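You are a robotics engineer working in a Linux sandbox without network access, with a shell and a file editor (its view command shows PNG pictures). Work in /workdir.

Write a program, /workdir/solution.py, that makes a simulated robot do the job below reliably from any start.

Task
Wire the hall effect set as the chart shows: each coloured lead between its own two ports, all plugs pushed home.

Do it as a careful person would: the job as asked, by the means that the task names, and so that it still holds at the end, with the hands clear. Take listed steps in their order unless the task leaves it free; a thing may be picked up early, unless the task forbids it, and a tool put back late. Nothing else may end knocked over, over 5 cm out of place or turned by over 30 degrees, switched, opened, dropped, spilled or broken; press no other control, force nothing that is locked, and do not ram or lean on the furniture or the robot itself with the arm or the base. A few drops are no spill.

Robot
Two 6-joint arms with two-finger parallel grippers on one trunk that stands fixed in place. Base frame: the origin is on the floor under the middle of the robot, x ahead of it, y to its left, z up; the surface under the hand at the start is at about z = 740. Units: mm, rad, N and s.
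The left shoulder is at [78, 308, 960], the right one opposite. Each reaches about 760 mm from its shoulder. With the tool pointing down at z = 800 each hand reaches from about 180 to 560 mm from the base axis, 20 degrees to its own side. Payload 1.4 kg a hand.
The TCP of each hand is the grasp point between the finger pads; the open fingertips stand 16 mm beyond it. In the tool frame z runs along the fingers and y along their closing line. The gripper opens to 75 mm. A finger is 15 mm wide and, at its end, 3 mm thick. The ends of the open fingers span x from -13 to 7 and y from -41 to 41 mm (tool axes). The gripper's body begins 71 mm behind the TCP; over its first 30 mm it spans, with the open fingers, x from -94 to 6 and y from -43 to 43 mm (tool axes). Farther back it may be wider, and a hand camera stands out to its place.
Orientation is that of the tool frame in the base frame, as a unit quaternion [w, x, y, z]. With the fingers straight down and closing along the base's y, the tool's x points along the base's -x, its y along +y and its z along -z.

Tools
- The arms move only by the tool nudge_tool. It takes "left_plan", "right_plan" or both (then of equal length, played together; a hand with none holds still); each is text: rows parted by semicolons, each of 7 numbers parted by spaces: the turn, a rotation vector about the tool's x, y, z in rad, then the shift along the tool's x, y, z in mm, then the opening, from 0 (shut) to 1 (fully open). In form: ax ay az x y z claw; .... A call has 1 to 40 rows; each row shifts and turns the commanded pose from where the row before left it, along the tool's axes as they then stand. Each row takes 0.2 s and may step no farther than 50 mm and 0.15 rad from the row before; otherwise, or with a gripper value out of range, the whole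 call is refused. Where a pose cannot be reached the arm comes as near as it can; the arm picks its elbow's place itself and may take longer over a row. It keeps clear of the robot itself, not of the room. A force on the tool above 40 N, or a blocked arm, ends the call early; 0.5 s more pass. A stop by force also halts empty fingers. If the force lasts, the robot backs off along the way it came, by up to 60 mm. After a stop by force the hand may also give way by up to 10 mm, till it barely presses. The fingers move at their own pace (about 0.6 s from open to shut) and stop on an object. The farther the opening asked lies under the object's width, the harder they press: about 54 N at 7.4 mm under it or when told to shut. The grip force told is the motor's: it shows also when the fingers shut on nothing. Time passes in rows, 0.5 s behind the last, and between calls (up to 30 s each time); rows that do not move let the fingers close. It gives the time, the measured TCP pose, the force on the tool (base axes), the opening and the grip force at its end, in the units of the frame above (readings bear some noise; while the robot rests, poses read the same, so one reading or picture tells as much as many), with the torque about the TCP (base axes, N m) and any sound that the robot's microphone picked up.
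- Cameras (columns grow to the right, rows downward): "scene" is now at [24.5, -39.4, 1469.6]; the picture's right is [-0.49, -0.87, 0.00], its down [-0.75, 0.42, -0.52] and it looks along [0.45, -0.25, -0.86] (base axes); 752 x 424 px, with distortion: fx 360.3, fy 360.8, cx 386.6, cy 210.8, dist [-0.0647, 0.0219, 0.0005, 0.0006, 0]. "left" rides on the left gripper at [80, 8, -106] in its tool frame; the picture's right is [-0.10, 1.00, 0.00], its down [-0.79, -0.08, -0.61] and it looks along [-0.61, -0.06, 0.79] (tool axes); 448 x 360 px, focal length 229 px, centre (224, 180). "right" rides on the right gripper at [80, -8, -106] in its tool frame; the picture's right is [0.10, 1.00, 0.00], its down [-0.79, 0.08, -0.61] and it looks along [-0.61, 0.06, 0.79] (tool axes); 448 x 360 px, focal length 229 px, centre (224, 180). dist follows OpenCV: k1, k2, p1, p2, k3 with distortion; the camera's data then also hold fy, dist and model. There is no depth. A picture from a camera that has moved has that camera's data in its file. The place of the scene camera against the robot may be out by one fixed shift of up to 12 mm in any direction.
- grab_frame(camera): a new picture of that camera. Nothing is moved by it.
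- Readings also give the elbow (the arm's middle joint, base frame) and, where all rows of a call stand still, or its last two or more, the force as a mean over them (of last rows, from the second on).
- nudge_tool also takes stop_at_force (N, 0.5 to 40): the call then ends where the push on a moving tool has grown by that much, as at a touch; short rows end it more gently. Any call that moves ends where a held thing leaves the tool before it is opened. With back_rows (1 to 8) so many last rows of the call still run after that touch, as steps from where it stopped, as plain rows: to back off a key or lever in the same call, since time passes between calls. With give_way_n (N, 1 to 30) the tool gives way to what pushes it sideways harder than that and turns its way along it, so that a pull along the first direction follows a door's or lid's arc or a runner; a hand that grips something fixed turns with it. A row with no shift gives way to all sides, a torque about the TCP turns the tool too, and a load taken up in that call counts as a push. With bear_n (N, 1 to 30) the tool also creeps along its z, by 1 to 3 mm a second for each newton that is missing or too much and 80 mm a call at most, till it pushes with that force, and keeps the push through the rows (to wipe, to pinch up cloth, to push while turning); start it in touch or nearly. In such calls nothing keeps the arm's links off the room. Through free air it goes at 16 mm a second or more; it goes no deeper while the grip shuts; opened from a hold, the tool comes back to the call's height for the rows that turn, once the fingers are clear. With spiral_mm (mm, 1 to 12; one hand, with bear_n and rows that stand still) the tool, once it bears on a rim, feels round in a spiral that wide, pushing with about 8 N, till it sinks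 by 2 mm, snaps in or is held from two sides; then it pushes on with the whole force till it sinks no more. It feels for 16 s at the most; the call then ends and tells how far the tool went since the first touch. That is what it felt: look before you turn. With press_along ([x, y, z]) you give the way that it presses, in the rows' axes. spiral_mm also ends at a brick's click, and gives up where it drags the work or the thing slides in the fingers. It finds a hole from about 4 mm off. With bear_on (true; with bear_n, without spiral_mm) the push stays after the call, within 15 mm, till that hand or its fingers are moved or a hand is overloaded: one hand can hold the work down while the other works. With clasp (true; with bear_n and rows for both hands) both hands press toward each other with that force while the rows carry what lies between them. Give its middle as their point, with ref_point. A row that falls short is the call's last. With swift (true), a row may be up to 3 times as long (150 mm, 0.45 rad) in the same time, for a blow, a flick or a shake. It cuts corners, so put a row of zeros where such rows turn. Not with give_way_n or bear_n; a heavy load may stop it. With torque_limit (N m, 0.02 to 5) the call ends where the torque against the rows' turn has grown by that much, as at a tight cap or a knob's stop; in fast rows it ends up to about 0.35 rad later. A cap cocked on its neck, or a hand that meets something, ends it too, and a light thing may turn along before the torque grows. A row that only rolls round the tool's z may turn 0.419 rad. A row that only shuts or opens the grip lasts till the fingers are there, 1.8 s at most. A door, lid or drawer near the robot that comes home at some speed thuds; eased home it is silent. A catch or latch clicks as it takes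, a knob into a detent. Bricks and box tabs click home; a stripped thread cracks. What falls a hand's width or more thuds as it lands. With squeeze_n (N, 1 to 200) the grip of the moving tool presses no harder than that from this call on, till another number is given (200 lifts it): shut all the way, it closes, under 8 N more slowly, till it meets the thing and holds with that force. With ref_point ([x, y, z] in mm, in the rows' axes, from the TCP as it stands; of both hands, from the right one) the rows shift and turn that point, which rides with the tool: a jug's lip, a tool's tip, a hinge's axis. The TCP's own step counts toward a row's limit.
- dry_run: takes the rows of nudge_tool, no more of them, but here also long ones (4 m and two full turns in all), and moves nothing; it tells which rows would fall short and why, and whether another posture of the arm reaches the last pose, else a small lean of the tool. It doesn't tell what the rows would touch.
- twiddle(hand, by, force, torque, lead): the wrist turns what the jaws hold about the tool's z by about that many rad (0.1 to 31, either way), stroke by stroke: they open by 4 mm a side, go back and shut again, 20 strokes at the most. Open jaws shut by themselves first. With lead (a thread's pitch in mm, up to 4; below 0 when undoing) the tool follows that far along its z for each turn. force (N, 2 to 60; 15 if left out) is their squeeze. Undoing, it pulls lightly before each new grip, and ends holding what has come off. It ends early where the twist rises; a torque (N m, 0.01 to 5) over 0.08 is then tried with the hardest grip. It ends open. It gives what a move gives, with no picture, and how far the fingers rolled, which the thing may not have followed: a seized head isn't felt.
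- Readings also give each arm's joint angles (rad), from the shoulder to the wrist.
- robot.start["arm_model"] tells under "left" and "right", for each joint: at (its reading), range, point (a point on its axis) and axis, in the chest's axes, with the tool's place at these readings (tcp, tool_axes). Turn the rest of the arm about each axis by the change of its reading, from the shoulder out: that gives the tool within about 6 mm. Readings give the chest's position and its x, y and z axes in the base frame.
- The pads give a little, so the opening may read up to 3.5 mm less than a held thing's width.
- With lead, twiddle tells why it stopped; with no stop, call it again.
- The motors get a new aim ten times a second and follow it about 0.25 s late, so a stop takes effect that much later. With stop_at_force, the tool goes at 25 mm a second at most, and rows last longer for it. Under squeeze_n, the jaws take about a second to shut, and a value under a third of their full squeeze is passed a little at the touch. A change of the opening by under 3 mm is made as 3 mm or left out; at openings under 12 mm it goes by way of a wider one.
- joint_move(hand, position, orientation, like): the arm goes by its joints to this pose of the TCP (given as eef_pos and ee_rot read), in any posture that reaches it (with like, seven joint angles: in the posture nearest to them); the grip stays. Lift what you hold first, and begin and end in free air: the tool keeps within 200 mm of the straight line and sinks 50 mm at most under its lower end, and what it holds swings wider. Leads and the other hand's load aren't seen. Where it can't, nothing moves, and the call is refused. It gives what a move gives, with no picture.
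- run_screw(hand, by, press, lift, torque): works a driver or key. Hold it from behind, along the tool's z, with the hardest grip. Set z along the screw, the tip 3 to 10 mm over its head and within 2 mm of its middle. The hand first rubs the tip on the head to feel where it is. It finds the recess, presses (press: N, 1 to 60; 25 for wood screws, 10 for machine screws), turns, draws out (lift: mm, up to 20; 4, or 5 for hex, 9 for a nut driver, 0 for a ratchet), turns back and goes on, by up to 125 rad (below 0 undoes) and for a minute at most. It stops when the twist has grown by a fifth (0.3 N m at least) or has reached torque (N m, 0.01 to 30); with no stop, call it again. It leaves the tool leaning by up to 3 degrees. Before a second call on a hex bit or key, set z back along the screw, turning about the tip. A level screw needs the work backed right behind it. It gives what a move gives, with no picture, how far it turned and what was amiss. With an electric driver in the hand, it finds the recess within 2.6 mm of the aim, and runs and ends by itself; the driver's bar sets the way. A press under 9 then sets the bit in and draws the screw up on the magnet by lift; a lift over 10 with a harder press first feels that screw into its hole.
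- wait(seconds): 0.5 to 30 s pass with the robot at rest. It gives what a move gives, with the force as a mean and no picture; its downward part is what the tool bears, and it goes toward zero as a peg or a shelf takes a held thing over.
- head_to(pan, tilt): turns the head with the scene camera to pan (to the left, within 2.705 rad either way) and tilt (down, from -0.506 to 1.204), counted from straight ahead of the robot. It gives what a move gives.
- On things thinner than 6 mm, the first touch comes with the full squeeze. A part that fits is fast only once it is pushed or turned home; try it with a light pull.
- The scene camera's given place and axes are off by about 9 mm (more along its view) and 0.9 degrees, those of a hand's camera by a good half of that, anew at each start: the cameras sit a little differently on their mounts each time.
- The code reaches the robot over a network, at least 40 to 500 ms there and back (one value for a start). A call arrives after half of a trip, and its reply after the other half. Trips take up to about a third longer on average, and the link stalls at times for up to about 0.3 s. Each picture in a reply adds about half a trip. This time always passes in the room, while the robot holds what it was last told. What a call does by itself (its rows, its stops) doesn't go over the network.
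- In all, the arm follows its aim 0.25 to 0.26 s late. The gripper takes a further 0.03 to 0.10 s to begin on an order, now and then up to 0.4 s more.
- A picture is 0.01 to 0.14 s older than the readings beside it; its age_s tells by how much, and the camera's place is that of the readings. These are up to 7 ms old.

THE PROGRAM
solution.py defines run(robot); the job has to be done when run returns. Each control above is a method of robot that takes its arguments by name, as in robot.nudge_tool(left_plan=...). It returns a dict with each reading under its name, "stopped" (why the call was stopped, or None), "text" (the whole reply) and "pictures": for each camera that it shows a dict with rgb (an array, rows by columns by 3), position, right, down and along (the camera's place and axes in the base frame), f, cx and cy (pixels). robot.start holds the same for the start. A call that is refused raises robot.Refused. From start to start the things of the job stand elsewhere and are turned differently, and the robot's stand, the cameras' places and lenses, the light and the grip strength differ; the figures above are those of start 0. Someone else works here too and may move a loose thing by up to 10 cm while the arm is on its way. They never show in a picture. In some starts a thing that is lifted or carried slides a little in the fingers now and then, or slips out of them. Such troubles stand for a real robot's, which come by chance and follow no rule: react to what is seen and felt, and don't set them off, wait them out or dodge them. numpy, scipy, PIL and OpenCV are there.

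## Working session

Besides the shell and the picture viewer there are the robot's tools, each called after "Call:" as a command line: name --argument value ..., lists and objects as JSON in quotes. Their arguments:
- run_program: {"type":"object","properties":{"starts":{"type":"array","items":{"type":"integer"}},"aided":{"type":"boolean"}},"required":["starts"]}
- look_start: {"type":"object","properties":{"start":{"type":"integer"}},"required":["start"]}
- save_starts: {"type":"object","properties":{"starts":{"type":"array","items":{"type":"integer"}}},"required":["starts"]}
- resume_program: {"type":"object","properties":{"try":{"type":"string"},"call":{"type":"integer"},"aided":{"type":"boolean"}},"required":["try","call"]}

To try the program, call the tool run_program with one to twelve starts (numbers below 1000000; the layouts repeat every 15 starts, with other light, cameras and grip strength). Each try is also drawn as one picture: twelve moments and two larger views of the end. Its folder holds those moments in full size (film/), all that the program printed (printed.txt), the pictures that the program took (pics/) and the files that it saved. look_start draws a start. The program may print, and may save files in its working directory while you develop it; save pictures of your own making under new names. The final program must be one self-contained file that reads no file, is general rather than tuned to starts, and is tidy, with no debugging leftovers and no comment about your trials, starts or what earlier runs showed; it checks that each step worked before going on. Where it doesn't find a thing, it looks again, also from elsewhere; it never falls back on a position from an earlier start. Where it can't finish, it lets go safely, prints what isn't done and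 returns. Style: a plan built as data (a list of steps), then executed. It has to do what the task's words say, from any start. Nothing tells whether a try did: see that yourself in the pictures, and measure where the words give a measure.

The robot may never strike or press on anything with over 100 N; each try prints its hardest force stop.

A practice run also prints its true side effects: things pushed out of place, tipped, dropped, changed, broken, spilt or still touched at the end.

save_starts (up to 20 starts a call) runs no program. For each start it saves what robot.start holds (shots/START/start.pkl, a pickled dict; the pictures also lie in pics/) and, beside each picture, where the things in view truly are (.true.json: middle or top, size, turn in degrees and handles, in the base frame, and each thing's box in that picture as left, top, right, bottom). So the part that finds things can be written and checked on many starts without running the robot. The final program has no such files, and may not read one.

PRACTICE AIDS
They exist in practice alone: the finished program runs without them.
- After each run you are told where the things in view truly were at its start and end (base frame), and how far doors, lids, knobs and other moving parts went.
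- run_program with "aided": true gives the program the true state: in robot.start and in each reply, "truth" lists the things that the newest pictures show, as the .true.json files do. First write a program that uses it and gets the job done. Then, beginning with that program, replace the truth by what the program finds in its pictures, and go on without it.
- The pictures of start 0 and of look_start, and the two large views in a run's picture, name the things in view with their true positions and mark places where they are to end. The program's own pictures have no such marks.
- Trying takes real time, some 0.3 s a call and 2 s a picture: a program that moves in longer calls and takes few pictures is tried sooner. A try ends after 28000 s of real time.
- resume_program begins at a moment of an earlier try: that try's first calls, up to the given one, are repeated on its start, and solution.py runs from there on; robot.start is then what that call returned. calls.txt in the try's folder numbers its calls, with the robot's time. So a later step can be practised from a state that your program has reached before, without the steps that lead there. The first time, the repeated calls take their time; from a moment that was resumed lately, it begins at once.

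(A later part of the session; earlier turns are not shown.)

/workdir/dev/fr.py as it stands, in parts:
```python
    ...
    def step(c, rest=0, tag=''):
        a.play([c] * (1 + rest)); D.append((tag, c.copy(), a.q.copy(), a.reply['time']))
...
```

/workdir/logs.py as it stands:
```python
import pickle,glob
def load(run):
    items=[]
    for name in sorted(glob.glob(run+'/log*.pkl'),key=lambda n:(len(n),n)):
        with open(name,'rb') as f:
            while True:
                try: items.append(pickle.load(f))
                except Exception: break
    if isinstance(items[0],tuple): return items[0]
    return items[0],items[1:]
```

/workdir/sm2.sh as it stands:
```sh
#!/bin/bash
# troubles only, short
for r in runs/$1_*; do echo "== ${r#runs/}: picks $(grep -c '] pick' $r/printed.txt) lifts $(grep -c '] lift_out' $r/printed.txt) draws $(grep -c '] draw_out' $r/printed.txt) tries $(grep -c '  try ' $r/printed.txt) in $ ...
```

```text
truly, at the start (base frame, mm): blue lead middle [238.0, 185.0, 741.0]; blue plug middle [329.0, 267.0, 745.0], turned -68.0 degrees; blue plug middle [360.0, 189.0, 745.0], turned -68.0 degrees; red lead middle [347.0, 86.0, 743.0]; red plug middle [460.0, 133.0, 745.0], turned -88.0 degrees; red plug middle [463.0, 48.0, 745.0], turned -88.0 degrees; white lead middle [318.0, -42.0, 743.0]; white plug middle [436.0, 4.0, 745.0], turned -85.0 degrees; white plug middle [428.0, -80.0, 745.0], turned -87.0 degrees; black lead middle [357.0, -64.0, 743.0]; black plug middle [478.0, -45.0, 745.0], turned -102.0 degrees; black plug middle [459.0, -129.0, 745.0], turned -98.0 degrees; yellow lead middle [329.0, -241.0, 743.0]; yellow plug middle [440.0, -190.0, 745.0], turned -86.0 degrees; yellow plug middle [447.0, -275.0, 745.0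], turned -86.0 degrees; green lead middle [337.0, -288.0, 743.0]
truly, at the end (base frame, mm): blue lead middle [435.0, -165.0, 760.0]; blue plug middle [543.0, -78.0, 776.0], turned -90.0 degrees; blue plug middle [542.0, -255.0, 776.0], turned -90.0 degrees; red lead middle [436.0, 146.0, 757.0]; red plug middle [543.0, 235.0, 776.0], turned -90.0 degrees; red plug middle [543.0, 57.0, 776.0], turned -90.0 degrees; white lead middle [437.0, -214.0, 757.0]; white plug middle [543.0, -300.0, 776.0], turned 90.0 degrees; white plug middle [543.0, -123.0, 776.0], turned -90.0 degrees; black lead middle [448.0, 72.0, 763.0]; black plug middle [543.0, 190.0, 776.0], turned -90.0 degrees; black plug middle [543.0, -33.0, 776.0], turned -90.0 degrees; yellow lead middle [444.0, -101.0, 761.0]; yellow plug middle [543.0, 13.0, 776.0], turned -91.0 degrees; yellow plug middle [543.0, -210.0, 776.0], turned -90.0 degrees; green lead middle [474.0, 216.0, 778.0]
                                                                                                                                                                                                                                                                                                                                                                                                                                                                                                                                                                                                                                                                                                                                                                                                                                                                                                                                                                                                                                                                                                                                                                                                                                                                                                                                                                                                                                                                                  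                                                                                                                                                                                                                                                                                                                                                                                                                                                                                                                                                                                                                                                                                                                                                                                                                                                                                                                                                                                                                                                                                   
FILLED 12 time 1072 calls 600

start 94: the program ran to its end; ended at 897 s after 528 calls; force stops 0; side effects: none; picture: runs/034_start94/film.png
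truly, at the start (base frame, mm): blue lead middle [286.0, 178.0, 743.0]; blue plug middle [386.0, 239.0, 745.0], turned -79.0 degrees; blue plug middle [413.0, 157.0, 745.0], turned -83.0 degrees; red lead middle [288.0, 158.0, 743.0]; red plug middle [407.0, 188.0, 745.0], turned -96.0 degrees; red plug middle [397.0, 104.0, 745.0], turned -97.0 degrees; white lead middle [302.0, -41.0, 743.0]; white plug middle [379.0, 54.0, 745.0], turned -59.0 degrees; white plug middle [422.0, -20.0, 745.0], turned -59.0 degrees; black lead middle [303.0, -154.0, 743.0]; black plug middle [411.0, -97.0, 745.0], turned -83.0 degrees; black plug middle [422.0, -182.0, 745.0], turned -84.0 degrees; yellow lead middle [254.0, -212.0, 744.0]; yellow plug middle [376.0, -225.0, 745.0], turned -115.0 degrees; yellow plug middle [338.0, -301.0, 745.0], turned -117.0 degrees; green lead middle [310.0, -406.0, 743.0]
truly, at the end (base frame, mm): blue lead middle [389.0, -205.0, 757.0]; blue plug middle [493.0, -305.0, 776.0], turned 90.0 degrees; blue plug middle [493.0, -128.0, 776.0], turned 90.0 degrees; red lead middle [386.0, 97.0, 758.0]; red plug middle [493.0, 185.0, 776.0], turned -90.0 degrees; red plug middle [493.0, 7.0, 776.0], turned -90.0 degrees; white lead middle [401.0, -246.0, 773.0]; white plug middle [493.0, -350.0, 776.0], turned -91.0 degrees; white plug middle [493.0, -173.0, 776.0], turned -90.0 degrees; black lead middle [393.0, 30.0, 757.0]; black plug middle [493.0, 140.0, 776.0], turned -90.0 degrees; black plug middle [493.0, -83.0, 776.0], turned -90.0 degrees; yellow lead middle [394.0, -159.0, 765.0]; yellow plug middle [493.0, -38.0, 776.0], turned -90.0 degrees; yellow plug middle [493.0, -260.0, 776.0], turned -90.0 degrees; green lead middle [411.0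, 116.0, 763.0]
                                                                                                                                                                                                                                                                                                                                                                                                                                                                                                                                                                                                                                                                                                                                                                                                                                                                                                                                                                                                                                                                                                                                                                                                                                                                                                                                                                                                                                                                                                                                                                                                                                                                                                                                                                                                                                                                                                                                                                                                                                                                                                                                                                                                                                                                                                                                                                                                                                                                                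                                                                                      
FILLED 12 time 897 calls 528

start 95: the program ran to its end; ended at 1039 s after 494 calls; force stops 0; side effects: none; picture: runs/034_start95/film.png
truly, at the start (base frame, mm): blue lead middle [289.0, 232.0, 743.0]; blue plug middle [400.0, 283.0, 745.0], turned -86.0 degrees; blue plug middle [406.0, 198.0, 745.0], turned -86.0 degrees; red lead middle [384.0, 87.0, 743.0]; red plug middle [494.0, 139.0, 745.0], turned -85.0 degrees; red plug middle [501.0, 54.0, 745.0], turned -85.0 degrees; white lead middle [329.0, -9.0, 743.0]; white plug middle [447.0, 21.0, 745.0], turned -96.0 degrees; white plug middle [438.0, -63.0, 745.0], turned -96.0 degrees; black lead middle [368.0, -184.0, 743.0]; black plug middle [487.0, -153.0, 745.0], turned -96.0 degrees; black plug middle [478.0, -239.0, 745.0], turned -96.0 degrees; yellow lead middle [283.0, -214.0, 743.0]; yellow plug middle [404.0, -196.0, 745.0], turned -102.0 degrees; yellow plug middle [386.0, -279.0, 745.0], turned -102.0 degrees; green lead middle [331.0, -481.0, 743.0]
truly, at the end (base frame, mm): blue lead middle [436.0, -273.0, 765.0]; blue plug middle [543.0, -355.0, 776.0], turned -90.0 degrees; blue plug middle [543.0, -178.0, 776.0], turned 90.0 degrees; red lead middle [436.0, 47.0, 758.0]; red plug middle [543.0, 135.0, 776.0], turned -90.0 degrees; red plug middle [543.0, -43.0, 776.0], turned -90.0 degrees; white lead middle [440.0, -309.0, 765.0]; white plug middle [543.0, -400.0, 776.0], turned 90.0 degrees; white plug middle [543.0, -223.0, 776.0], turned -90.0 degrees; black lead middle [443.0, -23.0, 762.0]; black plug middle [543.0, 90.0, 776.0], turned -90.0 degrees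; black plug middle [543.0, -133.0, 776.0], turned -90.0 degrees; yellow lead middle [441.0, -196.0, 770.0]; yellow plug middle [543.0, -88.0, 776.0], turned -90.0 degrees; yellow plug middle [543.0, -310.0, 776.0], turned -90.0 degrees; green lead middle [438.0, 97.0, 766.0]
                                                                                                                                                                                                                                                                                                                                                                                                                                                                                                                                                                                                                                                                                                                                                                                                                                                                                                                                                                                                                                                                                                                                                                                                                                                                                                                                                                                                                                                                                                                                                                                                                                                                                                                                                                                                                                                                                                                                                                                                                                                                                                                                                                                                           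                                                                                                                                                                                                                                                                                                                                                          
FILLED 12 time 1038 calls 494

start 96: the program ran to its end; ended at 1113 s after 518 calls; force stops 0; side effects: none; picture: runs/034_start96/film.png
truly, at the start (base frame, mm): blue lead middle [305.0, 314.0, 741.0]; blue plug middle [425.0, 287.0, 745.0], turned -124.0 degrees; blue plug middle [379.0, 218.0, 745.0], turned -120.0 degrees; red lead middle [329.0, 182.0, 743.0]; red plug middle [451.0, 176.0, 745.0], turned -112.0 degrees; red plug middle [417.0, 98.0, 745.0], turned -113.0 degrees; white lead middle [322.0, 11.0, 743.0]; white plug middle [441.0, 38.0, 745.0], turned -97.0 degrees; white plug middle [430.0, -46.0, 745.0], turned -97.0 degrees; black lead middle [316.0, -164.0, 743.0]; black plug middle [432.0, -124.0, 745.0], turned -91.0 degrees; black plug middle [430.0, -209.0, 745.0], turned -91.0 degrees; yellow lead middle [273.0, -330.0, 743.0]; yellow plug middle [390.0, -293.0, 745.0], turned -93.0 degrees; yellow plug middle [386.0, -378.0, 745.0], turned -93.0 degrees; green lead middle [363.0, -535.0, 743.0]
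truly, at the end (base frame, mm): blue lead middle [398.0, -285.0, 770.0]; blue plug middle [493.0, -355.0, 776.0], turned 90.0 degrees; blue plug middle [493.0, -178.0, 776.0], turned -90.0 degrees; red lead middle [388.0, 41.0, 769.0]; red plug middle [493.0, -43.0, 776.0], turned 91.0 degrees; red plug middle [493.0, 135.0, 776.0], turned -90.0 degrees; white lead middle [388.0, -314.0, 758.0]; white plug middle [493.0, -400.0, 776.0], turned 90.0 degrees; white plug middle [493.0, -223.0, 776.0], turned -90.0 degrees; black lead middle [395.0, -17.0, 761.0]; black plug middle [493.0, -133.0, 776.0], turned -90.0 degrees; black plug middle [493.0, 90.0, 776.0], turned 90.0 degrees; yellow lead middle [397.0, -195.0, 758.0]; yellow plug middle [493.0, -310.0, 776.0], turned -90.0 degrees; yellow plug middle [493.0, -88.0, 776.0], turned 90.0 degrees; green lead middle [409.0, 94.0, 759.0]
                                                                                                                                                                                                                                                                                                                                                                                                                                                                                                                                                                                                                                                                                                                                                                                                                                                                                                                                                                                                                                                                                                                                                                                                                                                                                                                                                                                                                                                                                                                                                      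                                                                                                                                                                                                                                                                                                                                                                                                                                                                                                                                                                                                                                                                                                                                                                                                                                                                                                                                                                                                               
FILLED 12 time 1112 calls 518

start 97: the program ran to its end; ended at 863 s after 528 calls; force stops 0; side effects: none; picture: runs/034_start97/film.png
truly, at the start (base frame, mm): blue lead middle [279.0, 204.0, 742.0]; blue plug middle [399.0, 251.0, 745.0], turned -81.0 degrees; blue plug middle [388.0, 168.0, 745.0], turned -89.0 degrees; red lead middle [281.0, 96.0, 743.0]; red plug middle [398.0, 115.0, 745.0], turned -101.0 degrees; red plug middle [389.0, 35.0, 745.0], turned -101.0 degrees; white lead middle [327.0, -113.0, 743.0]; white plug middle [400.0, -14.0, 745.0], turned -58.0 degrees; white plug middle [446.0, -88.0, 745.0], turned -57.0 degrees; black lead middle [316.0, -195.0, 743.0]; black plug middle [430.0, -159.0, 745.0], turned -94.0 degrees; black plug middle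 [430.0, -235.0, 745.0], turned -90.0 degrees; yellow lead middle [387.0, -378.0, 743.0]; yellow plug middle [461.0, -281.0, 745.0], turned -58.0 degrees; yellow plug middle [507.0, -353.0, 745.0], turned -58.0 degrees; green lead middle [382.0, -553.0, 743.0]
truly, at the end (base frame, mm): blue lead middle [440.0, -277.0, 771.0]; blue plug middle [543.0, -355.0, 776.0], turned 90.0 degrees; blue plug middle [543.0, -178.0, 776.0], turned -90.0 degrees; red lead middle [442.0, 36.0, 772.0]; red plug middle [543.0, -42.0, 776.0], turned 89.0 degrees; red plug middle [543.0, 135.0, 776.0], turned -90.0 degrees; white lead middle [438.0, -316.0, 758.0]; white plug middle [543.0, -223.0, 776.0], turned 90.0 degrees; white plug middle [543.0, -400.0, 776.0], turned -90.0 degrees; black lead middle [446.0, -27.0, 764.0]; black plug middle [543.0, -133.0, 776.0], turned 90.0 degrees; black plug middle [543.0, 90.0, 776.0], turned 90.0 degrees; yellow lead middle [443.0, -199.0, 758.0]; yellow plug middle [543.0, -88.0, 776.0], turned -90.0 degrees; yellow plug middle [543.0, -310.0, 776.0], turned -90.0 degrees; green lead middle [442.0, 101.0, 766.0]
                                                                                                                                                                                                                                                                                                                                                                                                                                                                                                                                                                                                                                                                                                                                                                                                                                                                                                                                                                                                                                                                                                                                                                                                                                                                                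                                                                                                                                                                                                                                                                                                                                                                                                                                                                                                                                                                                                                                                                                                                                                                                                                                                                                                                                                                                                                                                                                                                                                                                                                                                                                      
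FILLED 12 time 863 calls 528

start 98: the program ran to its end; ended at 855 s after 486 calls; force stops 2, the hardest at 40 N; side effects: none; picture: runs/034_start98/film.png
truly, at the start (base frame, mm): blue lead middle [336.0, 244.0, 744.0]; blue plug middle [427.0, 331.0, 745.0], turned -65.0 degrees; blue plug middle [455.0, 248.0, 746.0], turned -64.0 degrees; red lead middle [386.0, 180.0, 743.0]; red plug middle [508.0, 211.0, 745.0], turned -94.0 degrees; red plug middle [492.0, 128.0, 745.0], turned -95.0 degrees; white lead middle [354.0, 108.0, 743.0]; white plug middle [471.0, 74.0, 745.0], turned -125.0 degrees; white plug middle [422.0, 6.0, 745.0], turned -126.0 degrees; black lead middle [379.0, -113.0, 743.0]; black plug middle [492.0, -65.0, 745.0], turned -87.0 degrees; black plug middle [496.0, -150.0, 745.0], turned -87.0 degrees; yellow lead middle [261.0, -199.0, 743.0]; yellow plug middle [372.0, -146.0, 746.0], turned -86.0 degrees; yellow plug middle [378.0, -235.0, 745.0], turned -86.0 degrees; green lead middle [319.0, -302.0, 743.0]
truly, at the end (base frame, mm): blue lead middle [443.0, -237.0, 762.0]; blue plug middle [543.0, -128.0, 776.0], turned -90.0 degrees; blue plug middle [543.0, -305.0, 776.0], turned 90.0 degrees; red lead middle [436.0, 96.0, 757.0]; red plug middle [543.0, 185.0, 776.0], turned -90.0 degrees; red plug middle [543.0, 7.0, 776.0], turned -90.0 degrees; white lead middle [452.0, -264.0, 773.0]; white plug middle [543.0, -350.0, 776.0], turned -91.0 degrees; white plug middle [543.0, -173.0, 776.0], turned -90.0 degrees; black lead middle [506.0, 56.0, 773.0]; black plug middle [543.0, 140.0, 776.0], turned 91.0 degrees; black plug middle [543.0, -83.0, 776.0], turned -90.0 degrees; yellow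 lead middle [443.0, -149.0, 758.0]; yellow plug middle [543.0, -38.0, 776.0], turned -90.0 degrees; yellow plug middle [543.0, -260.0, 776.0], turned -90.0 degrees; green lead middle [482.0, 174.0, 775.0]
                                                                                                                                                                                                                                                                                                                                                                                                                                                                                                                                                                                                                                                                                                                                                                                                                                                                                                                                                                                                                                                                                                                                                                                                                                                                                                                                                                                                                                                                                                                                                                                                                                                                                                                                                                                                                                                                                                                                                                                                                                                                                                                                                                                                                                                                                  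                                                                                                                                                                                                                                                                                    
FILLED 12 time 854 calls 486

start 99: the program ran to its end; ended at 765 s after 435 calls; force stops 0; side effects: none; picture: runs/034_start99/film.png
truly, at the start (base frame, mm): blue lead middle [322.0, 158.0, 743.0]; blue plug middle [443.0, 170.0, 745.0], turned -105.0 degrees; blue plug middle [422.0, 88.0, 745.0], turned -105.0 degrees; red lead middle [327.0, 26.0, 743.0]; red plug middle [445.0, 35.0, 745.0], turned -106.0 degrees; red plug middle [427.0, -51.0, 745.0], turned -108.0 degrees; white lead middle [374.0, -60.0, 743.0]; white plug middle [483.0, -8.0, 745.0], turned -90.0 degrees; white plug middle [492.0, -93.0, 745.0], turned -86.0 degrees; black lead middle [307.0, -151.0, 743.0]; black plug middle [428.0, -139.0, 745.0], turned -105.0 degrees; black plug middle [406.0, -222.0, 745.0], turned -105.0 degrees; yellow lead middle [259.0, -248.0, 743.0]; yellow plug middle [362.0, -181.0, 746.0], turned -77.0 degrees; yellow plug middle [380.0, -264.0, 745.0], turned -77.0 degrees; green lead middle [308.0, -372.0, 743.0]
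truly, at the end (base frame, mm): blue lead middle [437.0, -262.0, 765.0]; blue plug middle [543.0, -178.0, 776.0], turned -90.0 degrees; blue plug middle [543.0, -355.0, 776.0], turned 90.0 degrees; red lead middle [437.0, 47.0, 757.0]; red plug middle [543.0, 135.0, 776.0], turned -90.0 degrees; red plug middle [543.0, -43.0, 776.0], turned -90.0 degrees; white lead middle [438.0, -320.0, 760.0]; white plug middle [543.0, -400.0, 776.0], turned 90.0 degrees; white plug middle [543.0, -223.0, 776.0], turned -90.0 degrees; black lead middle [442.0, -19.0, 759.0]; black plug middle [543.0, 90.0, 776.0], turned -90.0 degrees; black plug middle [543.0, -132.0, 776.0], turned -91.0 degrees; yellow lead middle [442.0, -198.0, 761.0]; yellow plug middle [543.0, -88.0, 776.0], turned -90.0 degrees; yellow plug middle [543.0, -310.0, 776.0], turned -90.0 degrees; green lead middle [436.0, 91.0, 758.0]
                                                                                                                                                                                                                                                                                                                                                                                                                                                                                                                                                                                                                                                                                                                                                                                                                                                                                                                                                                                                                                                                                                                                                                                                                                                                                                                                                                                                                                                                                                                                                   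                                                                                                                                                                                                                                                                                                                                                                                                                                                                                                                                                                                                                                                                                                                                                                                                                                                                                                                                                                                                                   
FILLED 12 time 765 calls 435
```

```bash
cd /workdir; ./sm2.sh 034 12; echo; grep -c 'changed by as much' runs/034_*/printed.txt | tr '\n' ' '; grep -h -B2 -A3 'changed by as much' runs/034_*/printed.txt | cut -c1-150 | head -50
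```

```text
== 034_start88: picks 13 lifts 6 draws 0 tries 15 in 12 close 0 again 0
    astray #57 right now [-5.  0.  3.]
    astray #287 right now [-2. -2. -2.]
    astray #351 right now [3. 2. 3.]
== 034_start89: picks 24 lifts 8 draws 3 tries 20 in 12 close 3 again 1
black lead: the black plug at -131, 117, turned 163 is not there
black lead: the fingers closed to 0.0 mm on the black cord at -108, 76, turned 12
black lead: the black cord at -85, 67, turned 15 is not there
    astray #236 right now [-5.  0. -0.]
    astray #384 right now [ 1. -1. -4.]
    astray #471 right now [-4.  2. -4.]
    astray #539 right now [-4.  0.  3.]
== 034_start90: picks 31 lifts 9 draws 5 tries 15 in 13 close 9 again 1
    look #486 fit 0.36 pitch 13 pin [-2.9  0.9  6.3] sock 0 ([504.0, -312.0, 778.0], -82.0, 147) 9.3
yellow lead: the plug did not go into port HI as it was held
yellow lead: no part of it is seen within reach
yellow lead: no part of it is seen within reach
yellow lead: no part of it is seen within reach
yellow lead: no part of it is seen within reach
[985 #572] start_over 5
    580 heard: pop
    pull -7:12.1(0) -9:10.4(-2) -12:-71.0(14) OUT ([457.0, -98.0, 749.0], 96.0, 75)
    gaps #661 HI ? LO -0.11 FIELD 0.11
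    astray #721 left now [0. 0. 1.]
    astray #730 right now [3. 0. 4.]
== 034_start91: picks 17 lifts 5 draws 2 tries 15 in 12 close 2 again 0
green lead: the green plug at -152, 193, turned 72 cannot be taken as it lies
    astray #200 right now [-4.  1.  4.]
    astray #372 left now [ 2. -0.  5.]
== 034_start92: picks 21 lifts 6 draws 4 tries 20 in 13 close 3 again 1
black lead: the hand is held back by 38 mm
black lead: the black cord at -89, 17, turned -40 cannot be taken as it lies
[318 #183] start_over 6
    astray #186 right now [-0.  1.  1.]
    194 heard: pop
    pull -7:17.7(-1) -9:16.6(-2) -12:-74.8(3) OUT ([446.0, -43.0, 749.0], -86.0, 74)
    astray #255 left now [1. 1. 5.]
    astray #319 right now [-2.  2.  0.]
    astray #400 right now [ 1.  2. -1.]
    astray #518 left now [ 0. -1. -1.]
    astray #521 left now [ 0.  1. -6.]
    astray #536 left now [-2. -0. -2.]
== 034_start93: picks 25 lifts 5 draws 4 tries 12 in 12 close 4 again 2
white lead: the white plug at -222, 108, turned 142 is not there
white lead: the white plug at -181, 77, turned 126 is not there
white lead: the white plug at -190, 36, turned -12 is not there
    astray #475 left now [  0.   1. -12.]
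    astray #485 right now [ 1.  2. -0.]
    home 14:10.7(-5) 17:11.3(-5) 20:11.5(-4) 22:11.5(-4) 24:11.8(-4) UNSEATED
    pull -3:13.0(-5) STAYS ([538.0, -255.0, 775.0], -90.0, 91)
blue lead: the plug stands in port LO short of home
[904 #515] reseat 10
    MOVED #528 blue LO None -> [542.0, -255.0, 775.0]
    MOVED #542 black OUT- 541.0 -> [542.0, 190.0, 776.0]
    MOVED #544 black OUT- 542.0 -> [543.0, 190.0, 776.0]
== 034_start94: picks 16 lifts 6 draws 2 tries 13 in 12 close 0 again 2
    astray #210 left now [0. 2. 1.]
== 034_start95: picks 14 lifts 4 draws 0 tries 18 in 12 close 1 again 1
    astray #72 right now [-1. -1.  0.]
    astray #311 left now [ -2.   4. -12.]
blue lead: the plug did not go into port 4 as it was held
    astray #389 right now [ 1.  0. -1.]
== 034_start96: picks 19 lifts 6 draws 4 tries 12 in 12 close 1 again 1
    astray #197 right now [3. 2. 3.]
    MOVED #262 red OUT+ None -> [492.0, 135.0, 776.0]
blue lead: the blue plug at -84, 32, turned 14 cannot be taken as it lies
blue lead: the blue plug at -84, 31, turned 14 cannot be taken as it lies
    astray #472 left now [-1. -0. -1.]
    MOVED #480 red OUT+ 492.0 -> [493.0, 135.0, 776.0]
== 034_start97: picks 18 lifts 5 draws 4 tries 17 in 12 close 1 again 0
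black lead: the black plug at -162, 17, turned -42 is not there
    217 heard: thud
    astray #308 right now [-2. -1. -1.]
    astray #393 left now [-3.  2. -9.]
    astray #425 right now [-0.  0. -5.]
    astray #428 right now [-3.  2. -1.]
    astray #432 right now [-2.  0. -3.]
    astray #492 left now [0. 0. 0.]
    astray #507 left now [ -4.   4. -12.]
    astray #513 right now [2. 1. 0.]
== 034_start98: picks 15 lifts 5 draws 1 tries 14 in 12 close 2 again 1
    astray #111 right now [-0. -0.  2.]
    MOVED #177 black OUT- None -> [542.0, 140.0, 777.0]
    home 14:12.5 17:14.7 20:18.5 22:18.2 24:18.2 UNSEATED
    pull -3:18.1 STAYS 
green lead: the plug stands in port SHIELD short of home
[480 #273] reseat 3
    astray #376 right now [ 1. -0. -5.]
    astray #410 right now [ 0. -1. -5.]
    astray #414 right now [-0.  1.  1.]
    astray #421 right now [-2. -3. -8.]
    astray #425 right now [-1.  0. -1.]
    MOVED #448 black OUT- 542.0 -> [543.0, 140.0, 776.0]
== 034_start99: picks 12 lifts 6 draws 0 tries 16 in 12 close 0 again 0
    astray #180 left now [ -1.   4. -12.]
    astray #291 left now [-1.  1. -9.]
    astray #364 right now [-2.  0. -0.]

runs/034_start88/printed.txt:0 runs/034_start89/printed.txt:4 runs/034_start90/printed.txt:6 runs/034_start91/printed.txt:0 runs/034_start92/printed.txt:2 runs/034_start93/printed.txt:4 runs/034_start94/printed.txt:2 runs/034_start95/printed.txt:0 runs/034_start96/printed.txt:0 runs/034_start97/printed.txt:0 runs/034_start98/printed.txt:0 runs/034_start99/printed.txt:0 [377 #183] pick right white plug at -92, 89, turned -9 tilt 0.5 back False cost 1.1
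[394 #190] lift_out [ -86.56 -308.81  465.  ]
    192 stopped in row 21 (right hand): the force on the tool changed by as much as was asked; the commanded
white lead: right arm: stopped in row 21 (right hand): the force on the tool changed by as much as was asked; the commanded pose now lies on the row's
[407 #193] set_down right white plug at -91, 90, turned -9 tilt 0.5 back False cost 1.5
[422 #202] pick right white plug at -99, 11, turned -10 tilt 0.4 back False cost 3.3
[438 #209] lift_out [ -86.44 -308.81  465.  ]
    211 stopped in row 14 (right hand): the force on the tool changed by as much as was asked; the commanded
white lead: right arm: stopped in row 14 (right hand): the force on the tool changed by as much as was asked; the commanded pose now lies on the row's
[448 #212] set_down right white plug at -96, 11, turned -9 tilt 0.4 back False cost 3.7
[461 #221] pick right white plug at -96, 12, turned -3 tilt 0.5 back False cost 6.7
white lead: the white plug at -95, 12, turned -2 lies too close to another cord
--
[415 #256] pick left red plug at -115, 76, turned -2 tilt 0.5 back False cost 1.0
[428 #263] lift_out [-116.61  147.1   465.  ]
    265 stopped in row 18 (left hand): the force on the tool changed by as much as was asked; the commanded 
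red lead: left arm: stopped in row 18 (left hand): the force on the tool changed by as much as was asked; the commanded pose now lies on the row's lin
[440 #266] set_down left red plug at -112, 76, turned -2 tilt 0.5 back False cost 1.4
[452 #275] pick left red plug at -100, 138, turned -6 tilt 0.5 back False cost 5.9
red lead: the red plug at -98, 138, turned -9 lies too close to another cord
--
    held risk 4.0 width 9.6
[545 #326] lift_out [-101.9   147.61  465.  ]
    328 stopped in row 15 (left hand): the force on the tool changed by as much as was asked; the commanded 
red lead: left arm: stopped in row 15 (left hand): the force on the tool changed by as much as was asked; the commanded pose now lies on the row's lin
[554 #329] set_down left red plug at -122, 197, turned -13 tilt 0.5 back False cost 1.0
[565 #338] pick left red cord at -191, 206, turned 7 tilt 0.25 back False cost 6.9 lead 70 plug [-129.  214.]
    held risk 0.6 width 1.0
--
    held risk 0.6 width 2.2
[967 #560] draw_out right yellow cord at -212, -54, turned 0 tilt 0.25 back False cost 12.6 lead 135 plug [-95. -54.]
    561 stopped in row 6 (right hand): the force on the tool changed by as much as was asked; the commanded 
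yellow lead: right arm: stopped in row 6 (right hand): the force on the tool changed by as much as was asked; the commanded pose now lies on the row's
[974 #562] set_down right yellow cord at -96, 38, turned -28 tilt 0.25 back False cost 13.1 lead 135 plug [  7. -17.]
yellow lead: no part of it is seen within reach
yellow lead: no part of it is seen within reach
--
    held risk 0.6 width 1.2
[254 #151] draw_out right black cord at -243, -15, turned 0 tilt 0.25 back False cost 8.1 lead 120 plug [-135.  -15.]
    152 stopped in row 6 (right hand): the force on the tool changed by as much as was asked; the commanded 
black lead: right arm: stopped in row 6 (right hand): the force on the tool changed by as much as was asked; the commanded pose now lies on the row's 
[261 #153] set_down right black cord at -153, -12, turned 7 tilt 0.25 back False cost 8.4 lead 120 plug [-46.   1.]
[273 #162] pick left black cord at -173, -1, turned -18 tilt 0.25 back False cost 9.0 lead 140 plug [-61. -37.]
    held risk 0.6 width 1.5
--
[413 #255] pick left white plug at -121, 6, turned -41 tilt 0.5 back False cost 0.9
[427 #262] lift_out [-112.9   -21.09  465.  ]
    264 stopped in row 13 (left hand): the force on the tool changed by as much as was asked; the commanded 
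white lead: left arm: stopped in row 13 (left hand): the force on the tool changed by as much as was asked; the commanded pose now lies on the row's l
[437 #265] set_down left white plug at -117, 6, turned -45 tilt 0.5 back False cost 1.0
```

```bash
cd /workdir; cat > an22.py <<'EOF'
import glob,sys,numpy as np
from logs import load
np.set_printoptions(suppress=True,linewidth=200)
for run in sorted(glob.glob('runs/%s_*'%sys.argv[1])):
    st,LOG=load(run); prev=None; step=''
    for l in LOG:
        if l['kind']=='step': step=l['name']+' '+l['arg'][:28]
        if l['kind']=='step' and l['name']=='pick': what=l['arg'].split(' at')[0]
        if l['kind']=='call' and l['name']=='nudge_tool':
            r=l['reply']; side=[s for s in('left','right') if s+'_plan' in l['kw']][0]
            if r['stopped'] and 'as much' in r['stopped']:
                z=lambda r:{t['name'].split()[0]:t['centre'][2] for t in r.get('truth',[]) if t['name'].endswith('lead')}
                print(run[5:],l['call'],step.split()[0],what,l['kw']['stop_at_force'],'F',prev[side+'_force'],'->',r[side+'_force'],'pos',np.round(prev[side+'_eef_pos']),np.round(r[side+'_eef_pos']),'q',np.round(r[side+'_joint angles'],1),'\n      z',z(r))
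            prev=r
EOF
python3 an22.py 034
```

```text
034_start89 192 lift_out right white plug 20 F [-0.4, -0.8, -4.4] -> [2.6, 0.9, -3.5] pos [450. -16. 776.] [455. -16. 921.] q [ 0.6  0.4  0.   1.7  0.4  1.6 -0. ] 
      z {'blue': 742.0, 'red': 744.0, 'white': 802.0, 'black': 839.0, 'yellow': 743.0, 'green': 742.0}
034_start89 211 lift_out right white plug 20 F [0.4, -1.1, -5.5] -> [-5.4, -3.8, -4.5] pos [445. -95. 776.] [ 449. -109.  862.] q [0.5 0.5 0.  1.7 0.6 1.6 0.2] 
      z {'blue': 742.0, 'red': 747.0, 'white': 774.0, 'black': 825.0, 'yellow': 743.0, 'green': 742.0}
034_start90 265 lift_out left red plug 20 F [-1.2, -0.4, -4.4] -> [-3.4, 3.7, -5.5] pos [437. -34. 779.] [445. -33. 910.] q [0.7 0.6 0.  1.5 0.5 1.6 0.1] 
      z {'blue': 764.0, 'red': 804.0, 'white': 743.0, 'black': 834.0, 'yellow': 743.0, 'green': 810.0}
034_start90 328 lift_out left red plug 20 F [0.3, 0.8, -6.1] -> [-1.6, 0.8, -5.4] pos [419.  87. 782.] [419.  94. 900.] q [0.5 0.3 0.  1.9 0.4 1.6 0.1] 
      z {'blue': 764.0, 'red': 788.0, 'white': 743.0, 'black': 785.0, 'yellow': 743.0, 'green': 839.0}
034_start90 561 draw_out right yellow cord 20 F [1.1, 0.4, -5.3] -> [2.6, -1.3, -4.0] pos [454. -62. 779.] [470. -94. 846.] q [0.5 0.7 0.  1.3 0.9 1.9 0.9] 
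      z {'blue': 782.0, 'red': 782.0, 'white': 764.0, 'black': 797.0, 'yellow': 803.0, 'green': 782.0}
034_start92 152 draw_out right black cord 20 F [-0.6, 0.5, -4.1] -> [3.0, 1.6, -4.1] pos [405. -20. 782.] [444. -31. 864.] q [0.6 0.7 0.  1.3 0.8 1.8 0.5] 
      z {'blue': 742.0, 'red': 743.0, 'white': 743.0, 'black': 830.0, 'yellow': 743.0, 'green': 743.0}
034_start93 264 lift_out left white plug 20 F [-0.2, 0.4, -5.9] -> [-3.1, 3.4, -4.1] pos [428.  -5. 778.] [434.   3. 873.] q [ 0.7  0.6  0.   1.5  0.6  1.6 -0. ] 
      z {'blue': 741.0, 'red': 757.0, 'white': 795.0, 'black': 819.0, 'yellow': 812.0, 'green': 782.0}
034_start93 329 lift_out left white plug 25 F [-1.0, -1.4, -4.9] -> [-3.4, 3.1, -5.2] pos [419.   1. 779.] [430.   0. 879.] q [0.7 0.5 0.  1.6 0.4 1.6 0.2] 
      z {'blue': 741.0, 'red': 757.0, 'white': 797.0, 'black': 821.0, 'yellow': 810.0, 'green': 781.0}
034_start94 357 draw_out right white cord 20 F [0.0, -1.5, -4.4] -> [3.1, 1.8, -4.9] pos [ 398. -204.  780.] [ 420. -190.  841.] q [ 0.3  0.4  0.   2.   0.5  1.6 -0. ] 
      z {'blue': 761.0, 'red': 758.0, 'white': 794.0, 'black': 758.0, 'yellow': 742.0, 'green': 763.0}
```

```bash
cd /workdir; cat > hk.py <<'EOF'
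import sys,cv2,numpy as np
from logs import load
t=[]
for a in sys.argv[1:]:
    run,c=a.split(':'); st,LOG=load('runs/'+run.replace('_','_start'))
    l=[l for l in LOG if l['kind']=='pic' and l['cam']!='scene' and l['call']<int(c)][-1]
    im=np.ascontiguousarray(np.asarray(l['pic']['rgb'])[::-1,::-1,::-1]); im=cv2.resize(im[130:360,94:354],None,fx=1.6,fy=1.6,interpolation=cv2.INTER_CUBIC)
    im=(255*(im/255.)**.7).astype(np.uint8); cv2.putText(im,a,(2,14),0,.5,(0,255,255),1); t.append(im)
while len(t)%3: t.append(t[0]*0)
cv2.imwrite('v/a.png',np.vstack([np.hstack(t[k:k+3]) for k in range(0,len(t),3)]))
EOF
python3 hk.py 034_89:192 034_89:211 034_90:265 034_90:328 034_93:264 034_93:329 034_90:561 034_92:152 034_94:357
```

```text
(no output)
```

View /workdir/v/a.png

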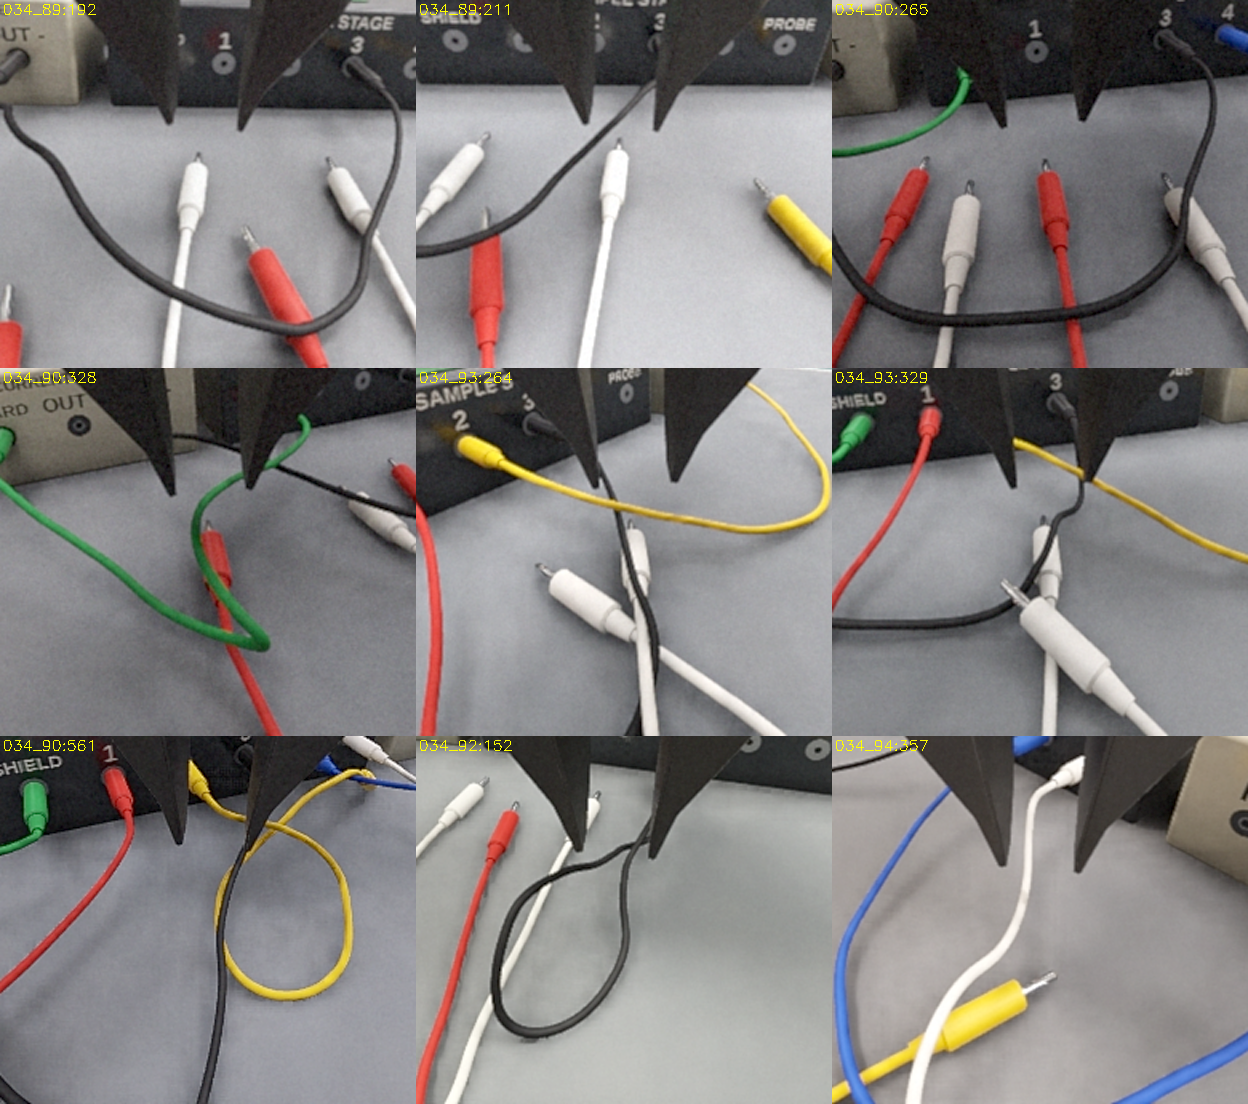

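```bash
cd /workdir; ls; ls keep src; wc -l keep/final_031.py; diff <(cat src/*.py) keep/final_031.py
```

```text
__pycache__
an1.py
an10.py
an11.py
an12.py
an13.py
an14.py
an15.py
an16.py
an17.py
an18.pkl
an18.py
an19.py
an2.py
an20.py
an21.py
an22.py
an3.py
an4.py
an5.py
an6.py
an7.py
an8.py
an9.py
b.sh
ba.py
ba2.py
ba3.py
ba4.py
ba5.py
ba6.py
br.sh
cam.py
common.py
dev
ed.py
ends.py
gaps_025.pkl
gd.py
ge.py
ge2.pkl
ge2.py
ge3.py
green.py
gv.py
gw.py
hand.py
hk.py
hp.py
keep
kin.py
lib.py
logs.py
mkheld.py
mont.py
pics
replay.py
runs
same.py
sc.py
sc2.py
shots
sm.sh
sm2.sh
solution.py
src
start0
states
t1.py
t2.py
tc.py
tf.py
tg.py
th0.py
th1.py
th2.py
th3.py
th4.py
tp.py
tpl.py
tr.py
tr2.py
ts.py
tv.py
v
keep:
final_031.py
src_022
src_025
src_028
src_030
src_031
src_tidy

src:
a_geometry.py
b_view.py
c_bench.py
d_plugs.py
e_arm.py
f_plan.py
g_job.py
h_run.py
1950 keep/final_031.py
946c946
<     def play(self, commands, **guard):
---
>     def play(self, commands):
951c951
<             self.read(self.robot.nudge_tool(**{self.side + "_plan": ";".join(rows[first:first + 40])}, **guard))
---
>             self.read(self.robot.nudge_tool(**{self.side + "_plan": ";".join(rows[first:first + 40])}))
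990c990
<     def follow(self, path, rest=1, **guard):
---
>     def follow(self, path, rest=1):
994c994
<         self.play(commands + commands[-1:] * rest, **guard)
---
>         self.play(commands + commands[-1:] * rest)
998c998
<             self.play(self.lead(self.timed([self.joints, path[-1]], 100.0))[0], **guard)
---
>             self.play(self.lead(self.timed([self.joints, path[-1]], 100.0))[0])
1033,1034c1033
<     def move(self, *waypoints, speed=220.0, rest=1, **guard):
<         """Goes through waypoints; guard may give a stop_at_force."""
---
>     def move(self, *waypoints, speed=220.0, rest=1):
1038c1037
<         self.follow(self.timed(path, speed), rest, **guard)
---
>         self.follow(self.timed(path, speed), rest)
1267c1266
<     stages = ((215, 0.7), (340, 0.95), (465, 1.2))
---
>     stages = ((200, 0.7), (340, 0.95), (465, 1.2))
1293d1291
< TUGS = (20, 25, 30, 35)                       # that end a lift, at the first try with a piece and at later ones
1587c1585
<     def bring(self, *waypoints, speed, rest=1, **guard):
---
>     def bring(self, *waypoints, speed, rest=1):
1589c1587
<         self.arm.move(*waypoints, speed=speed, rest=rest, **guard)
---
>         self.arm.move(*waypoints, speed=speed, rest=rest)
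1596,1600d1593
<     def lift_gently(self, *waypoints):
<         """Lifts what the hand holds slowly, and stops at a tug, for a wired cord may have caught on it."""
<         tug = TUGS[min(self.failures(self.grip.piece), len(TUGS) - 1)]
<         self.bring(*waypoints, speed=150, stop_at_force=tug)
< 
1618,1620c1611
<         stages = [*raising_path(self.arm, self.arm.tool), path[0]]
<         self.lift_gently(*self.rising(), stages[0])
<         self.bring(*stages, speed=170, rest=4)
---
>         self.bring(*self.rising(), *raising_path(self.arm, self.arm.tool), path[0], speed=170, rest=4)
1631,1633c1622
<         hanging = hanging or [grip.tool(CARRY_HEIGHT)]
<         self.lift_gently(hanging[0])
<         self.bring(*hanging, speed=150, rest=3)
---
>         self.bring(*(hanging or [grip.tool(CARRY_HEIGHT)]), speed=150, rest=3)
```

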